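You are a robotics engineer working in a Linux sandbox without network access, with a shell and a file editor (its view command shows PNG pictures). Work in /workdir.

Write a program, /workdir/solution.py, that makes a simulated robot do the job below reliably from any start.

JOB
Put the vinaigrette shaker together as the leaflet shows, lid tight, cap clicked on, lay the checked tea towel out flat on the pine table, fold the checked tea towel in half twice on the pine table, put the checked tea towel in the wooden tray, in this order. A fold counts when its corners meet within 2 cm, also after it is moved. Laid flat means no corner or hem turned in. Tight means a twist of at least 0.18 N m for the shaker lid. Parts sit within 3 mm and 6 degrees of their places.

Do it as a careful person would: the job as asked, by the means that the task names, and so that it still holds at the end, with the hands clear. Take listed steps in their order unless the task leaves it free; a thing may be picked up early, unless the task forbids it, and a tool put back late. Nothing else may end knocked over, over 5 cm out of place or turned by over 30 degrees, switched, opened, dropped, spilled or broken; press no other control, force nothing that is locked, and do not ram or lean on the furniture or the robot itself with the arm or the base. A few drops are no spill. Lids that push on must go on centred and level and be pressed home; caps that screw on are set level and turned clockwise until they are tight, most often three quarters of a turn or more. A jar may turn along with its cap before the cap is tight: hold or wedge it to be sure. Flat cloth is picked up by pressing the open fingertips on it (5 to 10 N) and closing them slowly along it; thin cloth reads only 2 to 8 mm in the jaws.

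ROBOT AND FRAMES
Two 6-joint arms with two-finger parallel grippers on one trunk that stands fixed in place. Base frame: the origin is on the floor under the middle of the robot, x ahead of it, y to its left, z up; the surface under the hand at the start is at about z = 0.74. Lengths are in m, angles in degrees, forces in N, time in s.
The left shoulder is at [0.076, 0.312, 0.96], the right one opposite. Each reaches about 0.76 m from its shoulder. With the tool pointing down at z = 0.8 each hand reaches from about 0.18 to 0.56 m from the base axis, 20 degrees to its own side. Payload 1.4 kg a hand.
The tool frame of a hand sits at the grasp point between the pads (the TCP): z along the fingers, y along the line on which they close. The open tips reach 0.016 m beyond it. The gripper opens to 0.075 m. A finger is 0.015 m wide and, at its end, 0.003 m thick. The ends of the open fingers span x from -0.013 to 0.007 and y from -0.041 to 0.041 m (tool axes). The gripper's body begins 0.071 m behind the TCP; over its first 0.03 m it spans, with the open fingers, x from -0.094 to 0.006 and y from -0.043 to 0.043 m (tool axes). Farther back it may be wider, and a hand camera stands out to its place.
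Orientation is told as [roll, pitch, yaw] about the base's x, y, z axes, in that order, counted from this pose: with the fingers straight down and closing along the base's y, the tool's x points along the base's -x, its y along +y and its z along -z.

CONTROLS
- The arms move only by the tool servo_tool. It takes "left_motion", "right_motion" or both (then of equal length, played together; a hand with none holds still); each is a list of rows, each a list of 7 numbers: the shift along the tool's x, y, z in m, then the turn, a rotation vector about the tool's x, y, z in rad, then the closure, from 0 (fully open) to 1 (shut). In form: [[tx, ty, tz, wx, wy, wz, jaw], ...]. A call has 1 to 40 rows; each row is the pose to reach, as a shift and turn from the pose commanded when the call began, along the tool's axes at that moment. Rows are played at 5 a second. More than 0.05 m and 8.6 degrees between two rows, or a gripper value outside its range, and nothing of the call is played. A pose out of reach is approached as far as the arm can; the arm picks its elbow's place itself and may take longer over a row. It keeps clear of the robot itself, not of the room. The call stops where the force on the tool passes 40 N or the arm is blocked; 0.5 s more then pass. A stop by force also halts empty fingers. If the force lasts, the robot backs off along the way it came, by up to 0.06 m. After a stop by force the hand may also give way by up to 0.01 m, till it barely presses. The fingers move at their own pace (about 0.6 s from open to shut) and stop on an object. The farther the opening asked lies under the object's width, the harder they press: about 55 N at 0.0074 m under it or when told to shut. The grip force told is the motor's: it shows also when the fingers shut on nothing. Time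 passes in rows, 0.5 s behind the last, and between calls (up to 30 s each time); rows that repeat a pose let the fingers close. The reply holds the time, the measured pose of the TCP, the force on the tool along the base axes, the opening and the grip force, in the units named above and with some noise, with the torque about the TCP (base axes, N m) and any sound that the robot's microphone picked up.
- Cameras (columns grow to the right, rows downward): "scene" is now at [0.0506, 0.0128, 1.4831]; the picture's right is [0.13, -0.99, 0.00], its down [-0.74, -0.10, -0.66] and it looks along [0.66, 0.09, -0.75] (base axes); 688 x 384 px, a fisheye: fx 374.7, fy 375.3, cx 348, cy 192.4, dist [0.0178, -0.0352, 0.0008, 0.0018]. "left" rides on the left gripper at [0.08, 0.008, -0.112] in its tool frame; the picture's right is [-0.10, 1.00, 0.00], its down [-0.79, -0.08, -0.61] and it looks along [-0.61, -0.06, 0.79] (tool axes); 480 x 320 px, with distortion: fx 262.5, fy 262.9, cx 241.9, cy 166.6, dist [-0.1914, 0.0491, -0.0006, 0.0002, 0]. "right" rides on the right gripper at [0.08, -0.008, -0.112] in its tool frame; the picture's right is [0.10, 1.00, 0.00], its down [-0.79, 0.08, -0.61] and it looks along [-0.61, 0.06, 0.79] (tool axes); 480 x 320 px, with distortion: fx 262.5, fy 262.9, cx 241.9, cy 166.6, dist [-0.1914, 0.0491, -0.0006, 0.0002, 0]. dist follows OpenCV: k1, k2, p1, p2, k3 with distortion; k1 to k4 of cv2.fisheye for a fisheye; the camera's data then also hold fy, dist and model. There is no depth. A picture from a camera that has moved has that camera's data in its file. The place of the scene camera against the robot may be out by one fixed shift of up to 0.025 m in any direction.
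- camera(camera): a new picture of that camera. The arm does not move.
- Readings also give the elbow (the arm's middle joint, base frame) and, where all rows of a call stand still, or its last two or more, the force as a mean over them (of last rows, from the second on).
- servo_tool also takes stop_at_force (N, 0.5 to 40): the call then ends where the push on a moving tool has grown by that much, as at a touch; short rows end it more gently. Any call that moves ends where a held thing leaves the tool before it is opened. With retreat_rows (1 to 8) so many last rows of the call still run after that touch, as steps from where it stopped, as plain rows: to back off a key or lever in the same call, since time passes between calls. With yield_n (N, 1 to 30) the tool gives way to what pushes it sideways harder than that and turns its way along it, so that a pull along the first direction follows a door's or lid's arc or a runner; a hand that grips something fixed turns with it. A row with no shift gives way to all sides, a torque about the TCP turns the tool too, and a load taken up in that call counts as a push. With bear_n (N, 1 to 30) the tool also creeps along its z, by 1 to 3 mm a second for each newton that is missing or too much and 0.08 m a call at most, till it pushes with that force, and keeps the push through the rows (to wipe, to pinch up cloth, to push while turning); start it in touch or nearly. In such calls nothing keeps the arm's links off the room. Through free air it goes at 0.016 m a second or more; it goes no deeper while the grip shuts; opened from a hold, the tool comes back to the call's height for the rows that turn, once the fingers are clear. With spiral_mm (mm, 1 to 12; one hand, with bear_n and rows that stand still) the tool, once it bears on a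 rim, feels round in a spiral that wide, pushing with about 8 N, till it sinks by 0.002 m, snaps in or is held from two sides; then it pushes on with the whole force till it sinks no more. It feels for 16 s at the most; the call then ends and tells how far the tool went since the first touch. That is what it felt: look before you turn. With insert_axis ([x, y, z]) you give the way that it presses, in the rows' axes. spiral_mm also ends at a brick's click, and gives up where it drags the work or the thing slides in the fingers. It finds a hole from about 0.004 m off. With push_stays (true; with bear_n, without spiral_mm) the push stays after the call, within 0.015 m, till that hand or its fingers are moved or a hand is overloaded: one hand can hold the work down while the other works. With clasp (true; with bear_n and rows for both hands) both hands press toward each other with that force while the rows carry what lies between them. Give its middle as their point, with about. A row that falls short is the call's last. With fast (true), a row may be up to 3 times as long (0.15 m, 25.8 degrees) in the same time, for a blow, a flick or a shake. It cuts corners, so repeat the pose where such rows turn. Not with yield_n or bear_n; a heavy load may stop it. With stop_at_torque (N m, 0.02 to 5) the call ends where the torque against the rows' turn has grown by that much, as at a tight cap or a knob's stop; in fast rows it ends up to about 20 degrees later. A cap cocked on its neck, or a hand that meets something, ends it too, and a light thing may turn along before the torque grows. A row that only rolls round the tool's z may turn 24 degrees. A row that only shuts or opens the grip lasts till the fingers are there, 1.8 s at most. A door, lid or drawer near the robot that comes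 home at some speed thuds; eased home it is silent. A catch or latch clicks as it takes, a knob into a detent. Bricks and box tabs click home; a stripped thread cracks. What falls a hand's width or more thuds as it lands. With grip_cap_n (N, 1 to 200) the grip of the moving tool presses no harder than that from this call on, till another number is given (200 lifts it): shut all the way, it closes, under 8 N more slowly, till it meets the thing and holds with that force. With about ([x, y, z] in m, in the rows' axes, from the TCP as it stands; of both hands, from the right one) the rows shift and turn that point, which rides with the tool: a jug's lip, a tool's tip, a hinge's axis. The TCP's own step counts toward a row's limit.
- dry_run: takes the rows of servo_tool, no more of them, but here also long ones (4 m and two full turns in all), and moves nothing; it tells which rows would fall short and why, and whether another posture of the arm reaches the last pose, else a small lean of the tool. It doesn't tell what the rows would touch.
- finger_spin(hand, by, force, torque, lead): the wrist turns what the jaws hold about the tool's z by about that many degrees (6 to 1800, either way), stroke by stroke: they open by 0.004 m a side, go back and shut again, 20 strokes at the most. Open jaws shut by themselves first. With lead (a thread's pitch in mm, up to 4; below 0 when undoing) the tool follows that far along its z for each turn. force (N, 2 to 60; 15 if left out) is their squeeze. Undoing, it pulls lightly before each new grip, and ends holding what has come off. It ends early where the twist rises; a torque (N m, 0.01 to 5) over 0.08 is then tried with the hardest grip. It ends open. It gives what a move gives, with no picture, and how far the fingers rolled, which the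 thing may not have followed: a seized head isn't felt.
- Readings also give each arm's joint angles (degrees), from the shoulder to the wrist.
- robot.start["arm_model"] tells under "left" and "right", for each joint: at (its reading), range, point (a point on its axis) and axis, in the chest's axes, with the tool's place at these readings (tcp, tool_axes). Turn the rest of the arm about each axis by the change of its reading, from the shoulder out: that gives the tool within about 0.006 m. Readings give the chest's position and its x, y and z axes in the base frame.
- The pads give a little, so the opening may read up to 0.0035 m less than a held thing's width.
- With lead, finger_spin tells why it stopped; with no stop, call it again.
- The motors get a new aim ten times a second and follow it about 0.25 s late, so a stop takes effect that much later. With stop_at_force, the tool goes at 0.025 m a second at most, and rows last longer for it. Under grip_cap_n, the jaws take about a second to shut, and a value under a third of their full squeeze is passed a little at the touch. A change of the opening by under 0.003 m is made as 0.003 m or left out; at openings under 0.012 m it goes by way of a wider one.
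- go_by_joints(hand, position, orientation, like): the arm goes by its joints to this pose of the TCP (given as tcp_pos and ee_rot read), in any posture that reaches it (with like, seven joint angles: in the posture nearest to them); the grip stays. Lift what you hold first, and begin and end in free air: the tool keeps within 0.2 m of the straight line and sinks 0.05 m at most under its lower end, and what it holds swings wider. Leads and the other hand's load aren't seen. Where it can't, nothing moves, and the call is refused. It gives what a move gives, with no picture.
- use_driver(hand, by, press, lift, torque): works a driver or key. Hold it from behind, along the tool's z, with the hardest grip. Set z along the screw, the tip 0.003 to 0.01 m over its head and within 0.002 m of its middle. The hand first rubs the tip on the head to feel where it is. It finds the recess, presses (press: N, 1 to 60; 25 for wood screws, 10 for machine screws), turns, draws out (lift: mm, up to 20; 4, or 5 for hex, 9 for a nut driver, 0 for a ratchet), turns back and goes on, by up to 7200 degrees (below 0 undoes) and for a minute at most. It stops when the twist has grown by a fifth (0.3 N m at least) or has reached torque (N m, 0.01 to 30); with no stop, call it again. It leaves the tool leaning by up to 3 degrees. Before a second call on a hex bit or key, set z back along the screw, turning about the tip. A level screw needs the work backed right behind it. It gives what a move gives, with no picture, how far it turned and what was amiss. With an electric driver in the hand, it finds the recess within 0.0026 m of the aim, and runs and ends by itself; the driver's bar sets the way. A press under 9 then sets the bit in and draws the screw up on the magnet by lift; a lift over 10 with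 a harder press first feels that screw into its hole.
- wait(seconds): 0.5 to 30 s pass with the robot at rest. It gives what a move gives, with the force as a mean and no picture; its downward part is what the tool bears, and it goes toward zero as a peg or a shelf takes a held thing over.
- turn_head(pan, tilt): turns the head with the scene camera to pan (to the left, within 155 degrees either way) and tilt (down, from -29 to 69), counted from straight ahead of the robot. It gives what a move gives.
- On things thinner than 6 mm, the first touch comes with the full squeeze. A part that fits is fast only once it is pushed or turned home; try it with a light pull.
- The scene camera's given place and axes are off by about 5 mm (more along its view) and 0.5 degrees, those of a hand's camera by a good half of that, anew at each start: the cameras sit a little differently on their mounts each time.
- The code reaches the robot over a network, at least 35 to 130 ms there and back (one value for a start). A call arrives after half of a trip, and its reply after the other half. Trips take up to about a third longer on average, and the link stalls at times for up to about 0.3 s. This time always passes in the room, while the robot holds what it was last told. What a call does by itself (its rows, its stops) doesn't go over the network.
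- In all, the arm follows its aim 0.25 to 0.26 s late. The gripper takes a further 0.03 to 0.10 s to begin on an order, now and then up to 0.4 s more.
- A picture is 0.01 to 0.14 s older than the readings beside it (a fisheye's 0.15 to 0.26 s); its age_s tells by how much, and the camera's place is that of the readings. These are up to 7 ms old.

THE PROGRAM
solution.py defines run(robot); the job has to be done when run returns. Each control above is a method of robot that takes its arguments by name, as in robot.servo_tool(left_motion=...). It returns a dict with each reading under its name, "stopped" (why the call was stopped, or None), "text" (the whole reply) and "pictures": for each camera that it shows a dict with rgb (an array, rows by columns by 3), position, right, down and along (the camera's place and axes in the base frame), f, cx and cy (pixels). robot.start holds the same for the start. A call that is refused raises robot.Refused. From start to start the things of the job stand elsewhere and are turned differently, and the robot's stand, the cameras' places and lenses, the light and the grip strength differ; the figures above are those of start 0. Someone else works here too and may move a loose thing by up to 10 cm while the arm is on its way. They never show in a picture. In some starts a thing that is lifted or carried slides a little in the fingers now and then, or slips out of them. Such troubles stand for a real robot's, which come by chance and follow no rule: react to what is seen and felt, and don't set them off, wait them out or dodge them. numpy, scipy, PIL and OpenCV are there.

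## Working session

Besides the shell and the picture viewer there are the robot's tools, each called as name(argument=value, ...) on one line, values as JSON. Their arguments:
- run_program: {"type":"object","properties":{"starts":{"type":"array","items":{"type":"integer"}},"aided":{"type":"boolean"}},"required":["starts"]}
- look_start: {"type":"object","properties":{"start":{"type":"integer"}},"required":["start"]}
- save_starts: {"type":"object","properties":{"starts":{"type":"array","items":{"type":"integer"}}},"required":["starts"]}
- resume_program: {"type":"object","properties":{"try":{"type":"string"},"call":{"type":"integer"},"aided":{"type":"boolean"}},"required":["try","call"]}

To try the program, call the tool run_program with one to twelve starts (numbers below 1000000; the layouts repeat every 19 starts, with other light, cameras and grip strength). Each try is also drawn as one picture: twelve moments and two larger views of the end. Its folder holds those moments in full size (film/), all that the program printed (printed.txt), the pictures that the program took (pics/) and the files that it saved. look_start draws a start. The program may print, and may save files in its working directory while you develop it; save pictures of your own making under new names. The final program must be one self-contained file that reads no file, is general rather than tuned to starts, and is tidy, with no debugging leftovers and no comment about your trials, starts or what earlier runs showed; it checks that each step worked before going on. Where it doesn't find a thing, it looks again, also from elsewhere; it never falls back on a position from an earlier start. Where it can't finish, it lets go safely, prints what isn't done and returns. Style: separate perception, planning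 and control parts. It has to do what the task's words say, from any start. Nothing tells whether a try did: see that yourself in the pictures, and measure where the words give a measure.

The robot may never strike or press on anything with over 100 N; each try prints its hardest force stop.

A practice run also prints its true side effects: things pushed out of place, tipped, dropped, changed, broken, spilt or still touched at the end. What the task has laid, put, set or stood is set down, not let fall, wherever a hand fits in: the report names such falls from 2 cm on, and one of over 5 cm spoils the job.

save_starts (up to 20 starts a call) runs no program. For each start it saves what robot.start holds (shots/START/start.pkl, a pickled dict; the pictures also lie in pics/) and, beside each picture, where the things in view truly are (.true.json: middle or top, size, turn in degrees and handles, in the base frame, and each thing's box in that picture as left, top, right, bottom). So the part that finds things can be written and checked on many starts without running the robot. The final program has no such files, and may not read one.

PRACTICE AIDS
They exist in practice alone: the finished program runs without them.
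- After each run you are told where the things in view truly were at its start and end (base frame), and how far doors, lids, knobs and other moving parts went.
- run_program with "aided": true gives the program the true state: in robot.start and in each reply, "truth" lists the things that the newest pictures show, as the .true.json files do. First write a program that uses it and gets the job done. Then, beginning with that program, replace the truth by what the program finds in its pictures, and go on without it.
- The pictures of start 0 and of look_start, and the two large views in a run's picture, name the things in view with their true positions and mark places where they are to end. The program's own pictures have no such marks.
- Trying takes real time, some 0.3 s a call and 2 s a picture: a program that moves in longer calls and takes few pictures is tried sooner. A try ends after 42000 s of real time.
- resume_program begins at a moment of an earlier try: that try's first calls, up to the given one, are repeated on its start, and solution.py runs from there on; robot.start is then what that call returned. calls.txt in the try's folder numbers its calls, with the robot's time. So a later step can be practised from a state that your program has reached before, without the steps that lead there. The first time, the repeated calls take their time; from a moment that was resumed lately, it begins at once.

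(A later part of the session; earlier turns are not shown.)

```bash
cd /workdir/dev; wc -l src/*; cat src/60_towel.py
```

```text
   237 src/10_geometry.py
   257 src/20_view.py
   104 src/22_calibration.py
    82 src/23_layout.py
   423 src/24_parts.py
   298 src/26_cloth.py
   361 src/30_planning.py
   363 src/32_cloth_planning.py
   288 src/40_control.py
    56 src/50_job.py
   400 src/52_shaker.py
   526 src/60_towel.py
   270 src/62_folds.py
   110 src/64_stow.py
    65 src/70_run.py
  3840 total


def fingertips(arm):
    return arm.pose.to_base(TIPS)


class ClothHandler:
    """Pinches, carries and lets go of cloth. `phase` tells where the corner that ends on top lies among the checks."""

    EMPTY = 0.0003

    def __init__(self, rig, layout, parts, phase=None):
        self.rig, self.layout, self.phase = rig, layout, phase
        self.room = Room(layout, parts, heap=False)
        self.grips, self.yaw = {}, 0.0

    def survey(self):
        return Cloth(self.rig.look(), self.layout)

    def measure(self, yaw):
        """The towel as a Sheet whose axis has about this bearing."""
        sheet = Sheet(self.survey(), yaw)
        self.yaw = sheet.yaw
        return sheet

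    def judge(self, fault, complaint):
        """A fault of over 1 has the towel laid out anew; when time runs short, only a gross one does."""
        if fault > (1 if self.rig.has_time(400) else 3):
            raise Untidy(complaint)
        if fault > 1:
            print(f"It may be that {complaint}.")

    def checked(self, yaw, size, complaint, leeway=1.2):
        """The towel as a Sheet, if its outline has this size and so shows that the layers lie on one another."""
        sheet = self.measure(yaw)
        trace("checked", round(self.rig.time), terse(mm(sheet.extents().T), mm(sheet.raggedness()), round(sheet.yaw)), fold_truth(sheet.yaw, size is HALVED), level=0)  #DBG
        self.judge(max(abs(sheet.extents() - size).max() / 0.011, sheet.raggedness() / 0.024) / leeway, complaint)
        return sheet

    def check_corners(self, sheet, complaint, hidden=()):
        """Looks at the quartered sheet's corners from close by. Those of the lower layers may be known from before they were `hidden`."""
        right, corner = self.rig.right, sheet.corner(-1, -1).tip
        self.rig.travel(right, plan_look(right, corner, sheet.yaw + 45, self.room), hold=3, gap=WIDEST)
        cloth = self.glance(right, corner)
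        self.rig.travel(right, parking(right), pace=0.04)
        step = cloth.step(corner, sheet.yaw)
        corners = np.array([*step, cloth.own_corner(step.mean(0), sheet.yaw, self.phase), *hidden])
        trace("corners", terse(mm((corners - C()[LAYERS[0]])[:, :2] @ rotation(UP * sheet.yaw)[:2, :2]), mm(norm(corners[:, None] - corners).max())), level=0); keep("corners", corner, sheet.yaw, self.phase, hidden)  #DBG
        self.judge(norm(corners[:, None] - corners).max() / 0.021, complaint)

    def persist(self, work, sheet, size):
        """Does a work on a sheet of this size, and begins it again after a trouble that has left the sheet as it was."""
        self.yaw = sheet.yaw
        for last in (False, False, True):
            mark(f"{type(self).__name__}{ncall()}", self)  #DBG
            try:
                return work(sheet)
            except SETBACKS as trouble:
                report(trouble)
                self.free_hands()
                if last or isinstance(trouble, Untidy):
                    raise Untidy(str(trouble)) from trouble
            sheet = self.checked(self.yaw, size, "the towel has been disturbed")

    def glance(self, arm, point):
        return Cloth(self.rig.look(arm), self.layout, patch(point))

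    def hover(self, poses):
        """Brings the open hands over {arm: Pose}, to where their cameras have a good view."""
        self.rig.follow({arm: [overhead(arm, pose.shifted(vec(0, 0.06 * arm.side, 0))), hovering(arm, pose)]
                         for arm, pose in poses.items()}, hold=3, gap=WIDEST, grip_cap_n=200)

    def press(self, poses, force):
        """Sets the fingertips down at {arm: Pose}. Returns how far over these they came to rest."""
        pushes, low = dict.fromkeys(poses, 0.0), {arm: pose.raised(0.004) for arm, pose in poses.items()}
        self.rig.straight(low, pace=0.006, free=False)
        for _ in range(7):
            light = [arm for arm in poses if arm.force[2] < force - 2]
            if not light:
                break
            for arm in light:
                pushes[arm] += min(force - arm.force[2], 4 if arm.force[2] < 3 else 7)
            self.rig.follow({arm: [low[arm]] for arm in light}, least=2, push={arm: -UP * pushes[arm] for arm in light}, free=False)
        trace("pressed", [(mm(a.pose.p - p.p), round(a.force[2], 1)) for a, p in poses.items()])  #DBG
        return {arm: arm.pose.p[2] - pose.p[2] for arm, pose in poses.items()}

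    def press_on(self, poses, gap, force, within=0.0025):
        """The same for open hands that hover, and are first brought to within so much of their places."""
        high = {arm: pose.raised(0.02) for arm, pose in poses.items()}
        self.rig.straight(high, pace=0.015, gap=gap)
        self.rig.settle(high, within=within, tries=4)
        return self.press(poses, force)

    def level(self, arms, gap):
        """Tips the pressing hands till both fingers of each bear."""
        bounds, last = {arm: [-math.inf, math.inf] for arm in arms}, dict.fromkeys(arms, 0)
        log = {arm: [] for arm in arms}  #DBG
        for _ in range(9):
            goals = {}
            for arm in arms:
                axes, roll = arm.pose.R, math.degrees(arm.pose.R[2, 1])
                lever = (arm.torque - np.cross(axes @ TIPS, arm.force)) @ unit(np.cross(axes[:, 1], UP)) / max(arm.force[2], 3)
                log[arm].append(mm(lever))  #DBG
                if abs(lever) > 0.22 * gap:
                    way, bounds[arm][int(lever < 0)] = np.sign(lever), roll
                    step = np.clip((bounds[arm][int(lever > 0)] - roll) * way / 2, 0.2, 0.8 * min(2 * abs(lever) / gap, 1) ** 2 + 0.1)
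                    goals[arm], last[arm] = rolled(arm.target, way * (step + 0.3 * (way != last[arm]))), way
            if not goals:
                break
            self.rig.nudge(goals)
        trace("level", list(log.values()))  #DBG

    def work_jaws(self, goals, gap, rows):
        """Opens or shuts the fingers on cloth while the hands go to {arm: Pose}.

        Cloth that gives in the jaws ends a call as if it had been dropped, so the call is taken up again.
        """
        push, before = {arm: arm.load for arm in goals}, {arm: (arm.goal, arm.course, arm.load) for arm in goals}
        for _ in range(4):
            with contextlib.suppress(Dropped):
                return self.rig.follow({arm: [pose] for arm, pose in goals.items()}, gap=gap, push=push, least=rows, hold=3, free=False)
            for arm in goals:
                arm.gap, (arm.goal, arm.course, arm.load), rows = arm.opening, before[arm], 2
            with contextlib.suppress(Dropped):
                self.rig.play({arm: [Step(arm.goal, arm.gap, arm.load)] for arm in goals}, free=False)

    def pinch(self, inwards, sags, advance=0.0):
        """Shuts the pressing fingers along the cloth and lifts them clear.

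        {arm: bearing} leads into the cloth; the hands may advance that way as they shut.
        """
        self.work_jaws({arm: arm.target.shifted(heading(inward) * advance) for arm, inward in inwards.items()}, 0, rows=3)
        with contextlib.suppress(Dropped):
            self.rig.straight({arm: arm.pose.raised(0.006) for arm in inwards}, pace=0.01)
        self.grips.update({arm: Grip(station_of(arm), inward, sags[arm]) for arm, inward in inwards.items()})
        trace("pinched", [(a.name, a.opening, round(yaw_of(a.pose)), round(angle_between(a.pose.R[:, 2], -UP)), towel_held(a)) for a in inwards])  #DBG
        self.check_grips()

    def approach(self, poses):
        """Hovers over {arm: Pose}. A hand that holds the towel leans out of the way."""
        if None in poses.values():
            raise Trouble("the towel's edge is out of reach")
        for holder, (arm, pose) in itertools.product(self.grips, poses.items()):
            self.rig.straight({holder: giving_way(holder, arm, [pose, hovering(arm, pose)])}, pace=0.012)
        self.hover(poses)

    def press_ridges(self, sheet, ridges, gap):
        """Sets the open fingers down for {arm: Ridge}, after a close look at each place. Returns what `pinch` takes."""
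        inwards = {arm: sheet.yaw + ridge.inward for arm, ridge in ridges.items()}
        points = {arm: sheet.at(*ridge.spot) + heading(inwards[arm]) * ridge.inset for arm, ridge in ridges.items()}
        poses = {arm: plan_ridge(arm, points[arm], inwards[arm], self.room, gap, ridge.pitch, ridge.leeway)
                 for arm, ridge in ridges.items()}
        self.approach(poses)
        for arm, ridge in ridges.items():
            cloth, inward = self.glance(arm, points[arm]), heading(inwards[arm])
            seen = sheet.seen_again(ridge.spot, cloth)
            edge = sheet.at(*ridge.spot) if seen is None else seen
            beyond = cloth.edge_offset(edge, heading(inwards[arm] + 90), -inward, (-0.02, 0.02), 0.018 if seen is None else 0.03)
            trace("ridge", arm.name, None if seen is None else mm(seen - sheet.at(*ridge.spot)), beyond and mm(beyond))  #DBG
            if seen is None and beyond is None:
                raise Trouble("the towel is not where it was")
            point = edge + inward * (ridge.inset - (beyond or 0))
            poses[arm] = poses[arm].shifted(point - points[arm])
            if awkwardness(arm, poses[arm], self.room, gap, sink=PRESS_DEPTH) == math.inf:
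                poses[arm] = plan_ridge(arm, point, inwards[arm], self.room, gap, ridge.pitch, ridge.leeway)
                self.approach({arm: poses[arm]})
        sags = self.press_on(poses, gap, 10, 0.0015)
        self.level(poses, gap)
        return inwards, sags

    def smooth_out(self, goals, gap):
        """Opens the pressing fingers while the hands go to {arm: Pose}, which flattens the ridges that they had pinched up."""
        self.work_jaws(goals, gap, rows=8)
        self.rig.relax(*goals)
        self.release(*goals, gap=gap)

    def pat(self, corners, puller=None):
        """Turns {arm: Corner} down. The fingers stay off the cloth on their way, as they would drag it along.

        A `puller` then draws its corner outward while the other hand keeps pressing.
        """
        strokes = {arm: stroke for arm, corner in corners.items() if (stroke := plan_stroke(self.rig.arms, arm, corner, self.room, 0.008))}
        if not strokes:
            return
        self.rig.follow({arm: [overhead(arm, stroke[0], 0.86), stroke[0].raised(0.025)] for arm, stroke in strokes.items()}, gap=0.008)
        sags = self.press({arm: stroke[0] for arm, stroke in strokes.items()}, 5)
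        self.rig.follow({arm: [pose.raised(max(sags[arm], -0.002)) for pose in stroke[1:-1]] for arm, stroke in strokes.items()}, pace=0.008)
        self.press({arm: stroke[-1] for arm, stroke in strokes.items()}, 7)
        if puller and len(strokes) > 1:
            routes = {arm: [arm.target.shifted(-0.02 * corners[arm].inward * (arm is puller))] for arm in strokes}
            if puller.margin(routes[puller][0]) > 1:
                self.rig.follow(routes, pace=0.004, push={arm: arm.load for arm in strokes}, free=False)
                trace("pulled", [(mm(a.pose.p - a.target.p), a.force) for a in strokes])  #DBG
                self.rig.relax(*strokes)
        self.rig.straight({arm: overhead(arm, arm.target, arm.target.p[2] + 0.02) for arm in strokes}, pace=0.012, hold=0)
        self.rig.straight({arm: overhead(arm, stroke[0], 0.86) for arm, stroke in strokes.items()}, hold=0)
        trace("patted", [arm.name for arm in strokes])  #DBG

    def check_grips(self):
        for arm in self.grips:
            if arm.opening < self.EMPTY:
                raise Dropped(f"the {arm.name} hand has no hold on the towel")

    def carry(self, ways, pace=0.025, **options):
        """Takes the fingertips together along {arm: [Station]}, and goes on if the cloth only gave in the jaws."""
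        routes = plan_carry(self.rig.arms, ways)
        trace("carry", round(min(arm_gap(self.rig.arms, dict(zip(routes, ps))) for ps in zip(*routes.values())), 3), [(max(round(angle_between(p.R[:, 2], -UP)) for p in r), round(angle_between(r[-1].R[:, 2], -UP)), round(yaw_of(r[-1])), round(1000 * norm(r[-1].to_base(TIPS) - ways[a][-1].point))) for a, r in routes.items()])  #DBG
        for _ in range(3):
            with contextlib.suppress(Dropped):
                self.rig.follow(routes, pace=pace, **options)
                break
            self.check_grips()
            reached = np.argmin(sum(norm(np.array([pose.p for pose in route]) - arm.pose.p) for arm, route in routes.items()))
            routes = {arm: route[reached:] for arm, route in routes.items()}
        self.check_grips()

    def release(self, *arms, gap=0.045):
        """Opens the fingers and takes them up over everything."""
        for arm in arms:
            self.grips.pop(arm, None)
        self.work_jaws({arm: arm.target for arm in arms}, gap, rows=5)
        self.rig.straight({arm: overhead(arm, arm.target, arm.target.p[2] + 0.05) for arm in arms}, pace=0.012, hold=0)
        self.rig.straight({arm: overhead(arm, arm.target.shifted(vec(0, 0.04 * arm.side, 0))) for arm in arms}, hold=0)

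    def put_down(self, *arms):
        """Lowers what the hands hold onto whatever lies under them and lets go."""
        heights = ndimage.maximum_filter(self.layout.heights * ~self.layout.leaflet, 19)
        stations = {arm: station_of(arm) for arm in arms}
        for station in stations.values():
            station.point[2] = TABLE + 0.018 + self.layout.at(station.point[None], heights)[0]
        self.rig.follow(plan_carry(self.rig.arms, {arm: [station] for arm, station in stations.items()}), pace=0.02)
        self.release(*arms)

    def free_hands(self):
        """Sets the towel down in the middle of the bare pine, if it is held aloft, and parks the hands."""
        self.grips = {arm: grip for arm, grip in self.grips.items() if arm.opening >= self.EMPTY}
        with contextlib.suppress(Trouble):
            if idle := [arm for arm in self.rig.arms if arm not in self.grips]:
                self.release(*idle)
                park(self.rig, *idle)
            if any(fingertips(arm)[2] > TABLE + 0.025 for arm in self.grips):
                self.carry(plan_setting_down(self.layout, {arm: station_of(arm) for arm in self.grips}))
                self.put_down(*self.grips)
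        with contextlib.suppress(Trouble):
            if self.grips:
                self.release(*self.grips)
        self.grips.clear()
        withdraw(self.rig)


@dataclass
class Manner:
    """How hanging cloth is brought down on the table."""
    lower: float = 0
    flare: float = 0
    lean: float = 0
    pull: float = 3
< truncated lines 275-310 >
..., corner in corners.items():
            cloth = self.glance(arm, corner.tip)
            seen = cloth.corner_near(corner, 0.025) or cloth.corner_toward(-corner.inward, corner.tip, 0.07)
            trace("corner", arm.name, round(corner.angle), corner.sound, seen and (round(seen.angle), mm(seen.tip - corner.tip), near_truth(seen.tip)))  #DBG
            if seen is None:
                raise Trouble("the towel is not where it was")
            corners = {**corners, arm: replace(corner, tip=seen.tip, inward=seen.inward if seen.angle < 110 else corner.inward)}
            poses[arm] = self.corner_pose(arm, corners[arm], facing, misses) or poses[arm]
        gap = max(self.gap_for(corner, misses) for corner in corners.values())
        sags = self.press_on(poses, gap, 10 + misses)
        self.level([arm for arm in corners if corners[arm].sound or misses], gap)
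        try:
            self.pinch({arm: bearing(corner.inward) for arm, corner in corners.items()}, sags)
        except Dropped:
            if misses == 2:
                raise
            missed = {arm: corner for arm, corner in corners.items() if arm.opening < self.EMPTY}
            self.release(*missed)
            self.take_corners(missed, facing, misses + 1)

    def span(self):
        return norm(fingertips(self.rig.left) - fingertips(self.rig.right))

    def station(self, arm, along, height, span, trailing):
        """A hand's station over the towel's place. Its corner points at the other's, and `trailing` degrees away from the robot."""
        station = self.grips[arm].station(self.place.at(along, arm.side * span / 2, TABLE + height), self.place.yaw - arm.side * (90 - trailing))
        return Station(vec(np.clip(station.point[0], *self.depths), station.point[1:]), np.clip(station.yaw, -95, 95), UPRIGHT)

    def pull(self, force):
        return {arm: heading(self.place.yaw + 90 * arm.side) * force for arm in self.rig.arms}

    def abreast(self, stations, span, trailing, pull=0, **options):
        """Takes both hands, `span` apart, through (along, height) stations."""
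        self.carry({arm: [self.station(arm, *station, span, trailing) for station in stations] for arm in self.rig.arms},
                   push=self.pull(pull), **options)

    def stretch(self, station, trailing):
        """Lifts the towel and moves the hands apart till it holds them back. Returns its length between them."""
        span = self.span() - 0.015
        self.carry({arm: [replace(station_of(arm), point=at_height(fingertips(arm), max(fingertips(arm)[2], TABLE + 0.12)))]
                    for arm in self.rig.arms}, hold=0)
        for wanted in np.arange(span, 0.68, 0.02):
            self.abreast([station], wanted, trailing, free=wanted == span)
            tension = -np.mean([arm.force @ way for arm, way in self.pull(1).items()])
            if tension > self.PULL and wanted > span:
                trace("stretched", span, wanted, self.span(), tension, towel_truth(self.rig.look() and None))  #DBG
                return self.span() - 0.001 * (tension - self.PULL)
        raise Dropped("the towel does not come taut between the hands")

    def trail(self):
        """Hangs the towel from the right hand and trails it over the table. Returns its lowest corner.

        If it hangs shorter than its diagonal, the way is scaled down to suit.
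        """
        right, y, scale = self.rig.right, min(self.place.centre[1] + 0.17, 0.07), 1
        start = station_of(right)
        self.carry({right: [replace(start, point=at_height(start.point, 0.9) + vec(0.2 * (0.4 - start.point[0]), 0, 0))]}, hold=0)
        for last in (False, False, True):
            way = [Station(vec(0.4, y - aside * scale, TABLE + height * scale), yaw, UPRIGHT)
                   for aside, height, yaw in ((0.06, 0.38, 20), (0, 0.63, 30), (0.1, 0.57, 0), (0.3, 0.43, -40), (0.52, 0.26, -70))]
            self.carry({right: way[:2]}, hold=6)
            self.carry({right: way[2:]})
            tip = self.survey().corner_toward(heading(90))
            trace("trailed", scale, tip and (tip.tip, round(tip.angle), near_truth(tip.tip), mm(norm(tip.tip - way[-1].point))))  #DBG
            if tip is None:
                raise Dropped("the towel does not trail on the table")
            if (last or tip.angle < 115) and self.corner_pose(self.rig.left, tip, False):
                return tip
            scale = np.clip(norm(tip.tip - way[-1].point) / 0.47, 0.55, 1)
        raise Trouble("the towel's lowest corner is out of reach")

    def show(self, side, span):
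        """Lays out the towel, which hangs doubled between the hands, so that the corner of one half shows."""
        way = [(side * along - 0.008, height) for along, height in ((-0.165, 0.35), (-0.02, 0.225), (0.06, 0.16), (0.133, 0.08))]
        self.abreast(way[:1], span, 0, 1, hold=4)
        self.abreast(way[1:], span, 0, 1)
        cloth = self.survey()
        trace("shown", side, [(round(c.angle), c.sound, mm(norm(c.tip - fingertips(self.rig.right))), near_truth(c.tip, 0.03)) for c in cloth.corners if c.tip[0] * side < 0.4 * side])  #DBG
        return cloth

    def open_out(self, cloth, choice):
        """From any heap: hangs the towel by a corner and takes the lowest one too, so that a third one shows.

        If the two are opposite corners, one hand changes over to the third and the towel is laid out.
        """
        (left, right), upper = self.rig.arms, 0
        *_, first = None, *itertools.islice((each for each in first_corners(cloth) if self.corner_pose(right, each, False)), choice + 1)
        if first is None:
            raise Trouble("the towel is out of reach")
        self.take_corners({right: first}, False if first.sound else None)
        self.take_corners({left: self.trail()}, False)
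        span = self.stretch((-0.12, 0.35), 0) - 0.004
        for side in (self.AWAY, self.BACK, self.AWAY):
            cloth, held = self.show(side, span), {arm: fingertips(arm) for arm in self.rig.arms}
            if span < 0.5:
                break
            upper = side == self.AWAY and upper_half(cloth, *held.values()) or -upper
            if third := third_corner(cloth, held, upper):
                self.put_down(third[0])
                self.take_corners(dict([third]), side == self.BACK)
                return self.lay_out(-side)
        self.put_down(left, right)

    def hem(self, cloth, side, blunt=False):
        """The corners, by hand, at the ends of a long hem; None unless both are sound, or may be `blunt`."""
        ways = {arm: heading(self.place.yaw + arm.side * (90 - 45 * side)) for arm in self.rig.arms}
        corners = {arm: cloth.corner_toward(way) for arm, way in ways.items()}
        if not all(corner and (corner.sound or blunt) for corner in corners.values()) or len(cloth.top.points) < (75 if blunt else 35):
            return None
        corners = {arm: corner if corner.sound else replace(corner, inward=-ways[arm]) for arm, corner in corners.items()}
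        length = norm(np.subtract(*(cloth.top.spot(corner.tip) for corner in corners.values())))
        across = corners[self.rig.left].tip - corners[self.rig.right].tip
        trace("hem", side, blunt, mm(length), mm(norm(across)), round(bearing(across)), [(round(c.angle), near_truth(c.tip)) for c in corners.values()])  #DBG
        return corners if (10.5 if blunt else 11.8) * CHECK < length < 13.2 * CHECK and abs(bearing(across) - 90) < 30 else None

    def drape(self, side, first, ends, span, manner):
        """Hangs the towel and draws it out on the table from `first` on, till the hands are at their {arm: Station} `ends`."""
        start, ways = self.depths[side == self.BACK] - self.place.centre[0], {arm: [] for arm in ends}
        for (ahead, height), (arm, end) in itertools.product(laying(self.DROP, abs(first - start) + manner.run, 0.018)[:-1], ends.items()):
            share = min(height / 0.25, 1)
            station = self.station(arm, first + side * (self.DROP + ahead + manner.run * share), height - manner.lower * share, span,
                                   -side * (self.TRAILING + manner.flare * share))
            ways[arm].append(replace(station, lean=(1 - share) * end.lean - share * side * manner.lean * heading(self.place.yaw)))
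        self.carry({arm: [replace(way[0], point=way[0].point + UP * manner.lower)] for arm, way in ways.items()},
                   hold=5, push=self.pull(manner.pull))
        spy("hang")  #DBG
        self.carry({arm: way[1:] + [ends[arm]] for arm, way in ways.items()}, manner.pace, push=self.pull(self.PULL))

    def lay_out(self, side):
        """Hangs the towel from the held corners and lays it out, again if its free end comes to lie turned in.

        The hands part as they open, so that no finger pushes slack into a hem. Beside the board they stay in the air.
        """
        arms, trailing, half = self.rig.arms, -self.TRAILING * side, self.place.size[0] / 2
        first = -half if side == self.AWAY else half - 0.018
        span = self.stretch((-side * 0.14, self.DROP + 0.05), trailing)
        ends = {arm: self.station(arm, first + side * self.DROP, 0.008, span, trailing) for arm in arms}
        parting = {arm: heading(self.place.yaw + arm.side * (90 + trailing))
                   * np.clip(self.layout.tray.distance(ends[arm].point) - 0.035, 0, self.GATHERED / 2) for arm in arms}
        pressing = [arm for arm in arms if self.layout.board.distance(ends[arm].point) > 0.04]
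        for arm in arms:
            ends[arm].point[2] += 0 if arm in pressing else BOARD_HEIGHT + 0.002
            ends[arm] = plan_landing(arms, arm, ends[arm], parting[arm], self.room)
        for manner in self.manners(side):
            self.drape(side, first, ends, span, manner)
            tuck = self.survey().tuck([fingertips(arm) for arm in arms], [arm.chain.balls(arm.q) for arm in arms])
            trace("landed", mm(C() - (0, 0, TABLE)), "tuck", mm(min(tuck, 1)), side, *vars(manner).values())  #DBG
            if self.content(tuck, side):
                break
        if pressing:
            self.press({arm: arm.target.raised(-0.008) for arm in pressing}, 7)
        self.smooth_out({arm: arm.target.shifted(parting[arm]) for arm in arms}, self.GATHERED)

    def manners(self, side):
        return [Manner()] * 3

    def content(self, tuck, side):
        return tuck < (0.005 if side == self.BACK else 0.014)

    def lay_again(self, cloth, side):
        """Takes a long hem, by choice the one on this side, and lays the towel out anew. Returns which, or 0 if none shows."""
        for blunt, each in itertools.product((False, True), (side, -side)):
            if corners := self.hem(cloth, each, blunt):
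                self.take_corners(corners, each == self.AWAY)
                trace("pass", each, "blunt" if blunt else "astride", self.TRAILING)  #DBG
                self.lay_out(each)
                return each
        return 0

    def smooth(self, sheet):
        """Turns the corners down and draws each diagonal taut."""
        for far, near in itertools.permutations(self.rig.arms):
            self.pat({near: sheet.corner(self.BACK, near.side), far: sheet.corner(self.AWAY, far.side)}, far)

    def draw_into_place(self, sheet):
        """Presses on the sheet near the hem that is to lead, clear of the board, and slides it."""
        side, poses, shifts = np.sign(self.place.centre[0] - sheet.at(0, 0)[0]), {}, {}
        for arm in self.rig.arms:
            spots = [(side * (sheet.size[0] / 2 - 0.03), arm.side * aside) for aside in (0.21, 0.18, 0.15, 0.12)]
            spot = next((spot for spot in spots if self.layout.board.distance(np.array([sheet.at(*spot), self.place.at(*spot)])).min() > 0.025), spots[-1])
            point = sheet.at(*spot)
            poses[arm], shifts[arm] = plan_pinch(self.rig.arms, arm, point, any_yaw(arm, point), self.room, 0.008), self.place.at(*spot) - point
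        if None in poses.values():
            raise Trouble("the towel's edge is out of reach")
        aside = np.clip(np.mean([shift[1] for shift in shifts.values()]), -0.02, 0)
        self.rig.follow({arm: [overhead(arm, pose, 0.86), pose.raised(0.025)] for arm, pose in poses.items()}, gap=0.008)
        self.press(poses, 6)
        self.rig.straight({arm: leant_into_reach(arm, goal, 2, goal.to_base(TIPS)) or arm.target for arm, shift in shifts.items()
                           for goal in [arm.target.shifted(vec(side * max(side * shift[0], 0), aside, 0))]},
                          pace=0.006, push={arm: arm.load for arm in poses}, free=False)
        self.rig.relax(*poses)
        self.release(*poses, gap=0.008)

    def full_sheet(self, cloth):
        """The towel as a Sheet if it lies open at its full size with a long hem toward the robot, or else None."""
        if len(cloth.top.points) < 60:
            return None
        sheet = Sheet(cloth, self.place.yaw)
        trace("flat?", len(sheet.weave.points), mm(sheet.size), mm(sheet.sides()), mm(sheet.raggedness()), [int(c.sound) for c in cloth.corners], round(sheet.yaw), mm(sheet.at(-sheet.size[0] / 2, 0)[0]), *sides())  #DBG
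        full = (sheet.size > (0.345, 0.485)).all() and sheet.size[0] < 0.39 and (sheet.sides() > (0.335, 0.475)).all()
        return sheet if full and abs(sheet.yaw) < 16 and sheet.raggedness() < 0.04 else None

    def in_place(self, sheet):
        return -0.013 < sheet.at(0, 0)[0] - self.place.centre[0] < 0.022 and abs(sheet.yaw) < 10

    def spread(self, anew):
        """Lays the towel out till it lies flat, and returns it as a Sheet. If `anew`, it is laid even if it lies flat already."""
        side, passes, setbacks, touches = self.BACK, 0, 0, [None] * 4 * anew
        while True:
            cloth = self.survey()
            trace("laid", 0, towel_truth()); mark(f"laid{ncall()}", self)  #DBG
            sheet = self.full_sheet(cloth)
            if sheet and self.in_place(sheet) and touches[-1:] == [self.smooth] and sheet.raggedness() < 0.014:
                return sheet
            if not self.rig.has_time(-100 if sheet else 0):
                raise GaveUp("the towel does not come to lie flat")
            touch = sheet and (self.smooth if self.in_place(sheet) else self.draw_into_place)
            try:
                if touch and touches[-2:] != [touch] * 2 and len(touches) < 4:
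                    touches.append(touch)
                    touch(sheet)
                else:
                    touches = []
                    if passes < 3 and (side := self.lay_again(cloth, -side)):
                        passes += 1
                    else:
                        side, passes = self.BACK, 0
                        self.open_out(cloth, setbacks // 2 % 4)
                park(self.rig)
                setbacks = 0
            except SETBACKS as trouble:
                report(trouble)
                side, passes, setbacks = -side, passes + 1, setbacks + 1
                self.free_hands()
```

```bash
cd /workdir/dev; cat src/62_folds.py
```

```text
class FirstFold(ClothHandler):
    """Halves the towel by lifting it along its middle, so that both halves hang, and laying it down again."""

    WAY, PULL, GAP = 84, 2.5, 0.043

    def take_middle(self, sheet, arm):
        """Pinches the middle of a long hem, and again if that leaves one half of it longer."""
        aside = 0
        for leeway in (0.007, 0.008, 0.012):
            inwards, sags = self.press_ridges(sheet, {arm: Ridge(vec(-arm.side * sheet.size[0] / 2, aside), 90 - 90 * arm.side)}, self.GAP)
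            pressing = {arm: arm.target.raised(-0.004)}
            self.pinch(inwards, sags)
            imbalance = sheet.imbalance(self.glance(arm, fingertips(arm)), fingertips(arm))
            trace("balance", arm.name, mm(imbalance), arm.opening, level=0)  #DBG
            if abs(imbalance) < leeway and arm.opening < 0.006:
                return
            self.press(pressing, 7)
            self.smooth_out({arm: arm.target}, self.GAP)
            aside += 0.3 * imbalance
        raise Trouble("the towel is not to be taken at its middle")

    def lift(self, height):
        starts = {arm: station_of(arm) for arm in self.rig.arms}
        across = unit(at_height(starts[self.rig.left].point - starts[self.rig.right].point, 0))
        for level, pace in ((0.03, 0.008), (height, 0.02)):
            self.carry({arm: [replace(start, point=at_height(start.point, TABLE + level + self.grips[arm].sag))]
                        for arm, start in starts.items()}, pace, hold=0, push={arm: across * arm.side * self.PULL for arm in starts})

    def lay(self, span, drop):
        """Lays both hanging halves out toward the board. The fingers point back at them, which makes up for the bend that the layers go through."""
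        low, high = lane(self.layout)
        crease, along = vec(0.42, min(low + 0.39, high - 0.06, 0.06), TABLE), heading(self.WAY)
        stations = laying(drop, 0.09, 0.015)
        outward = {arm: heading(self.WAY + 90 * arm.side) for arm in self.rig.arms}
        ways = {arm: [self.grips[arm].station(crease + way * span / 2 + along * ahead + UP * height, bearing(-way), -along * 40)
                      for ahead, height in stations] for arm, way in outward.items()}
        push = {arm: way * self.PULL for arm, way in outward.items()}
        self.carry({arm: way[:1] for arm, way in ways.items()}, 0.02, hold=5, push=push)
        spy("hanging")  #DBG
        self.carry({arm: way[1:] for arm, way in ways.items()}, 0.012, push=push)
        spy("down"); trace("lay1", fold_truth(0, True))  #DBG

    def leave_crease(self):
        """Lets go of the crease and wipes it over."""
        arms = self.rig.arms
        self.rig.relax(*arms)
        self.grips.clear()
        self.work_jaws({arm: arm.target for arm in arms}, 0.02, rows=4)
        self.carry({arm: [replace(station_of(arm), point=station_of(arm).point + heading(self.WAY) * 0.05)] for arm in arms}, 0.012)
        self.release(*arms, gap=0.02)
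        park(self.rig)

    def fold(self, sheet):
        """Folds the flat sheet and returns the halved one."""
        for arm in self.rig.arms:
            self.take_middle(sheet, arm)
        span, drop = norm((fingertips(self.rig.left) - fingertips(self.rig.right))[:2]), sheet.half(1) - 0.022
        self.lift(drop + 0.045)
        self.lay(span, drop)
        self.leave_crease()
        return self.checked(0, HALVED, "the corners of the first fold do not meet")


class SecondFold(ClothHandler):
    """Halves the towel again: hangs it by its near end, lays the far end down and brings the held end over it.

    A pinch from above would shift the two loose layers against each other, so the right hand takes them by their faces.
    """

    RUCK, BITE, FLAP = 0.115, 0.01, 0.02
    GATHERS, SCOOP_GAP = (0.02, 0.016, 0.016), 0.034
    PINCH_GAP, PINCHED, PINCH_INSET = 0.04, 0.044, 0.014
    TRAY_ROOM, PULL = 0.15, 2
    TILT, SETTLING = 0.013, vec(0.008, 0)

    def __init__(self, rig, layout, parts, phase=None):
        super().__init__(rig, layout, parts, phase)
        self.spots, self.tilt = {}, self.TILT

    def raise_ruck(self, sheet, gather):
        """Gathers a ruck across the sheet, near its end and clear of the tray. Returns the place of its mouth, if it opens."""
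        (left, right), along = self.rig.arms, self.RUCK - sheet.size[0] / 2
        self.press_ridges(sheet, {right: Ridge(vec(along, -sheet.size[1] / 2), 90, 0.025, 13, 6),
                                  left: Ridge(vec(along, sheet.size[1] / 2), -90, 0.016, 10)}, 0.074)
        corner = sheet.corner(-1, -1).tip
        shift = vec(np.clip(0.23 - corner[0], 0.006, 0.03), max(lane(self.layout)[0] + 0.13 - corner[1], 0), 0)
        self.work_jaws({arm: arm.target.shifted(shift) for arm in self.rig.arms}, 0.074 - gather, rows=4 + round(norm(shift) / 0.008))
        guess = at_height(fingertips(right) - heading(sheet.yaw + 90) * 0.025, TABLE)
        self.rig.straight({right: right.pose.raised(0.008)}, pace=0.006, hold=0)
        self.rig.straight({right: right.target.shifted(UP * 0.028 - heading(sheet.yaw + 90) * 0.02)}, pace=0.012, hold=3, gap=WIDEST)
        return find_mouth(self.rig.look(right), guess, sheet.yaw)

    def flap(self, yaw):
        """How far the corner that the right hand has reached under stands out from its fingertips: along the hems and across."""
        tips = fingertips(self.rig.right)
        cloth = self.glance(self.rig.right, tips)
        corner = cloth.tip_toward(heading(yaw + 205), tips, 0.1)
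        if corner is None:
            raise Trouble("the towel is not where it was")
        trace("flap", mm(cloth.raised(corner.tip, tips[2] - 0.004) - tips), near_truth(tips, 0.1))  #DBG
        return rotation(-UP * yaw)[:2] @ (tips - cloth.raised(corner.tip, tips[2] - 0.004))

    def reach_under(self, mouth, yaw):
        """Slides a fingertip over the table into the ruck, aslant so that it does not dig in. Returns how high the table read."""
        right, along, across = self.rig.right, heading(yaw), heading(yaw + 90)
        start = scooping(mouth + along * 0.006 - across * 0.012, yaw, self.SCOOP_GAP)
        self.rig.straight({right: start.shifted(UP * 0.03 - across * 0.01)}, hold=0)
        sag = self.press_on({right: start}, self.SCOOP_GAP, 4.5, 0.003)[right]
        astray = (right.pose.p - start.p) @ along
        trace("landed", mm(right.pose.p - start.p), right.force)  #DBG
        spy("mouth", right)  #DBG
        way = heading(yaw + 118 + np.clip(astray / 0.0003, -12, 18))
        for step, push in ((0, 0.8 * way - 2 * UP), (0.027, 1.5 * (way - UP))):
            self.rig.straight({right: right.pose.shifted(way * step / (way @ across))}, pace=0.005, least=2, push={right: push},
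                              free=False, stop_at_force=15)
            trace("skim", mm(right.pose.p - start.p), right.force)  #DBG
        spy("in", right)  #DBG
        return sag

    def run_to_corners(self, mouth, sag, yaw):
        """Runs the finger along under the hems to their corners, and shuts the hand."""
        right, along, across = self.rig.right, heading(yaw), heading(yaw + 90)
        places = [mouth + across * inside - along * back + UP * (sag + height)
                  for inside, back, height in ((0.021, 0.016, 0.002), (0.023, self.RUCK - 0.045, 0.005))]
        self.rig.straight({right: scooping(places[0], yaw, self.SCOOP_GAP)}, pace=0.005, hold=0, free=False)
        self.rig.straight({right: scooping(places[1], yaw, 0.018)}, pace=0.005, gap=0.018, hold=3)
        for _ in range(3):
            if (rest := self.flap(yaw)[0] - self.FLAP) < 0.005:
                break
            self.rig.straight({right: right.target.shifted((0.1 * across - along) * min(rest, 0.025))}, pace=0.005, hold=3)
        self.work_jaws({right: right.target.shifted(-right.target.R[:, 1] * 0.004)}, 0, rows=4)
        self.grips[right] = Grip(station_of(right), yaw, sag)

    def holds_both(self, yaw):
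        """Lifts the corners a little, and tells whether no layer stays behind on the table."""
        right, pose = self.rig.right, self.rig.right.target
        self.rig.straight({right: pose.shifted(rotation(UP * yaw) @ vec(0.015, 0.01, 0.04))}, pace=0.01, hold=3)
        behind = self.flap(yaw)[1]
        trace("both?", mm(behind), right.opening, mm(np.sort(C()[:, 2] - TABLE)), level=0)  #DBG
        self.rig.straight({right: pose}, pace=0.01)
        return behind < 0.028

    def slip_out(self, yaw):
        right = self.rig.right
        self.grips.pop(right, None)
        self.work_jaws({right: right.target.raised(0.003)}, 0.014, rows=3)
        self.rig.straight({right: right.target.shifted(heading(yaw - 90) * 0.04 + UP * 0.009)}, pace=0.006, hold=0)

    def pinch_crease(self, corner, yaw):
        """Takes the near end of the first crease with the left hand."""
        left = self.rig.left
        inside = heading(yaw) * (self.PINCHED - self.PINCH_GAP / 2) - heading(yaw + 90) * self.PINCH_INSET
        pose = plan_ridge(left, corner + inside, yaw - 90, self.room, self.PINCH_GAP, 10, 22)
        if pose is None:
            raise Trouble("the towel's edge is out of reach")
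        self.rig.straight({left: overhead(left, pose, pose.p[2] + 0.065)}, hold=3, gap=WIDEST)
        seen = self.glance(left, corner).corner_toward(heading(yaw + 135), corner, 0.06)
        if seen is None:
            raise Trouble("the towel is not where it was")
        sags = self.press_on({left: pose.shifted(seen.tip - corner)}, self.PINCH_GAP, 9)
        self.level([left], self.PINCH_GAP)
        self.pinch({left: yaw}, sags)

    def sweep(self, corner, yaw, way, pace, hold=3):
        """Takes the held edge along a way of (distance from a corner, height, slope at which the cloth leaves it).

        While the cloth hangs, the left hand is higher by the `tilt`, which sets the slant of the crease.
        If the edge turns out too taut, that hand keeps closer from then on.
        """
        (left, right), along, across = self.rig.arms, heading(yaw), heading(yaw + 90)
        ways = {left: [], right: []}
        for (ahead, height, slope), arm in itertools.product(way, ways):
            inward = rotation(across * slope) @ along
            point = corner + along * ahead + UP * height + inward * self.spots[arm][0] + across * self.spots[arm][1]
            station = self.grips[arm].station(point + UP * self.tilt * slope / 90 * (arm is left), yaw)
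            ways[arm].append(station.toward(Station(station.point, yaw - 90, heading(yaw + 85) * 70), slope / 90 * (arm is right)))
        self.carry(ways, pace, hold=hold, push={arm: across * arm.side * self.PULL for arm in ways})
        tension = (right.force - left.force) @ across / 2
        self.spots[left] -= vec(0, np.clip(0.005 * (tension - self.PULL - 1), 0, 0.015))
        trace("tension", round(tension, 1), mm(self.spots[left]), mm((fingertips(left) - fingertips(right)) @ across))  #DBG

    def lay_lower_half(self):
        """Hangs the towel and lays its far end out. Returns the corner of its loose hems and the bearing of these."""
        low, high = lane(self.layout)
        place = vec(0.31, min(low + self.TRAY_ROOM + 0.03, high - 0.27), TABLE)
        for _ in range(3):
            self.sweep(place, 0, [(-0.04, 0.385, 90)], 0.025, hold=5)
            spy("hanging"); trace("hangs", *uv(0))  #DBG
            self.sweep(place, 0, [(-0.035, 0.347, 90), (0.01, 0.323, 90), (0.12, 0.275, 90), (0.245, 0.18, 90), (0.2, 0.176, 90)], 0.016)
            cloth = self.survey()
            ends = [cloth.corner_toward(heading(way)) for way in (135, -135)]
            trace("lower", [(e.sound, round(e.angle), mm(e.tip - place), near_truth(e.tip)) for e in ends if e])  #DBG
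            if all(end and end.sound for end in ends) and abs(norm(ends[0].tip - ends[1].tip) - USUAL_TOWEL[1] / 2) < 0.02:
                return ends[1].tip, bearing(ends[0].tip - ends[1].tip) - 90
        raise Untidy("the towel's far end does not lie down flat")

    def lay_upper_half(self, corner, yaw, rise):
        """Lays the held end on the other. Returns the two lower corners, and how far the held ones are from where they should be."""
        right, axes, way = self.rig.right, rotation(UP * yaw), folding_over(rise, self.SETTLING[0])
        for _ in range(2):
            self.sweep(corner, yaw, way, 0.012)
            held = fingertips(right) - axes @ vec(self.spots[right], 0)
            lower = self.glance(right, held).step(held, yaw)
            miss = ((held - lower.mean(0)) @ axes)[:2] - self.SETTLING
            trace("over", terse(mm((rise, self.tilt)), mm(miss), mm((lower[1] - lower[0]) @ axes)[:2], "drag", mm((lower.mean(0) - corner) @ axes)[:2]), fold_truth(yaw), level=0); keep("over", held, yaw)  #DBG
            if abs(miss[0]) < 0.005:
                break
            corner, way = corner - axes[:, 0] * np.clip(miss[0], -0.018, 0.018), way[-2:]
        return lower, miss

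    def double_over(self, corner, yaw):
        """Folds the held towel, and again with the crease elsewhere if the corners miss. Returns the lower ones and their hems' bearing."""
        rise, self.tilt = 0.01, self.TILT
        for _ in range(3):
            self.sweep(corner, yaw, [(0, 0.06, 25), (0.04, 0.16, 90), (0.04, 0.27, 90)], 0.02, hold=0)
            corner, yaw = self.lay_lower_half()
            lower, miss = self.lay_upper_half(corner, yaw, rise)
            if norm(rotation(UP * yaw) @ vec(miss, 0) + lower.mean(0) - lower).max() < 0.015:
                break
            rise, self.tilt = rise + np.clip(0.7 * miss[0], -0.012, 0.016), self.tilt + np.clip(0.6 * miss[1], -0.008, 0.008)
        return lower, yaw

    def leave_end(self, yaw):
        """The left hand opens toward the edge, so that its ridge unfolds, and the right one slips out sideways."""
        left, right = self.rig.arms
        self.rig.relax(left, right)
        self.grips.clear()
        self.slip_out(yaw)
        self.work_jaws({left: left.target.shifted(-heading(yaw) * self.PINCH_GAP / 2)}, self.PINCH_GAP, rows=6)
        self.release(left, right, gap=self.PINCH_GAP)
        park(self.rig)

    def take_corners(self, sheet, mouth):
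        """Takes the two near corners with the right hand, by way of a ruck's mouth. Tells whether it has both."""
        left, right = self.rig.arms
        self.run_to_corners(mouth, self.reach_under(mouth, sheet.yaw), sheet.yaw)
        self.rig.relax(left)
        self.rig.straight({left: left.target.raised(0.04)}, pace=0.012, hold=0)
        if right.opening > self.EMPTY:
            self.spots = {right: (self.flap(sheet.yaw)[0], self.BITE), left: vec(self.PINCHED, 2 * sheet.half(1) - self.PINCH_INSET)}
            if self.holds_both(sheet.yaw):
                return True
        self.slip_out(sheet.yaw)
        return False

    def take_end(self, sheet):
        """Takes the near end with both hands. Returns the place of its loose corners and the bearing of their hems."""
        left = self.rig.left
        for gather in self.GATHERS:
            mouth, axes = self.raise_ruck(sheet, gather), rotation(UP * sheet.yaw)
            if mouth is not None and self.take_corners(sheet, mouth):
                self.pinch_crease(at_height(fingertips(left), TABLE) + axes @ vec(0.015 - self.RUCK, 0.016, 0), sheet.yaw)
                mark(f"held{ncall()}", self); keep("spots", list(self.spots.values()), sheet.yaw)  #DBG
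                return at_height(fingertips(left), TABLE) - axes @ vec(self.PINCH_GAP / 2, self.spots[left][1], 0), sheet.yaw
            trace("TROUBLE not both", mouth is None, level=0)  #DBG
            self.rig.relax(left)
            self.release(*self.rig.arms, gap=WIDEST)
            park(self.rig)
            sheet = self.checked(0, HALVED, "the first fold has come apart")
        raise Untidy("the towel's corners are not to be taken together")

    def fold(self, sheet):
        """Folds the halved sheet and returns the quartered one, with its axis running from the corners to the new crease."""
        lower, yaw = self.double_over(*self.take_end(sheet))
        self.leave_end(yaw)
        sheet = self.checked(yaw, QUARTERED, "the second fold is askew", 2.2)
        self.check_corners(sheet, "the corners of the second fold do not meet", lower)
        return sheet
```

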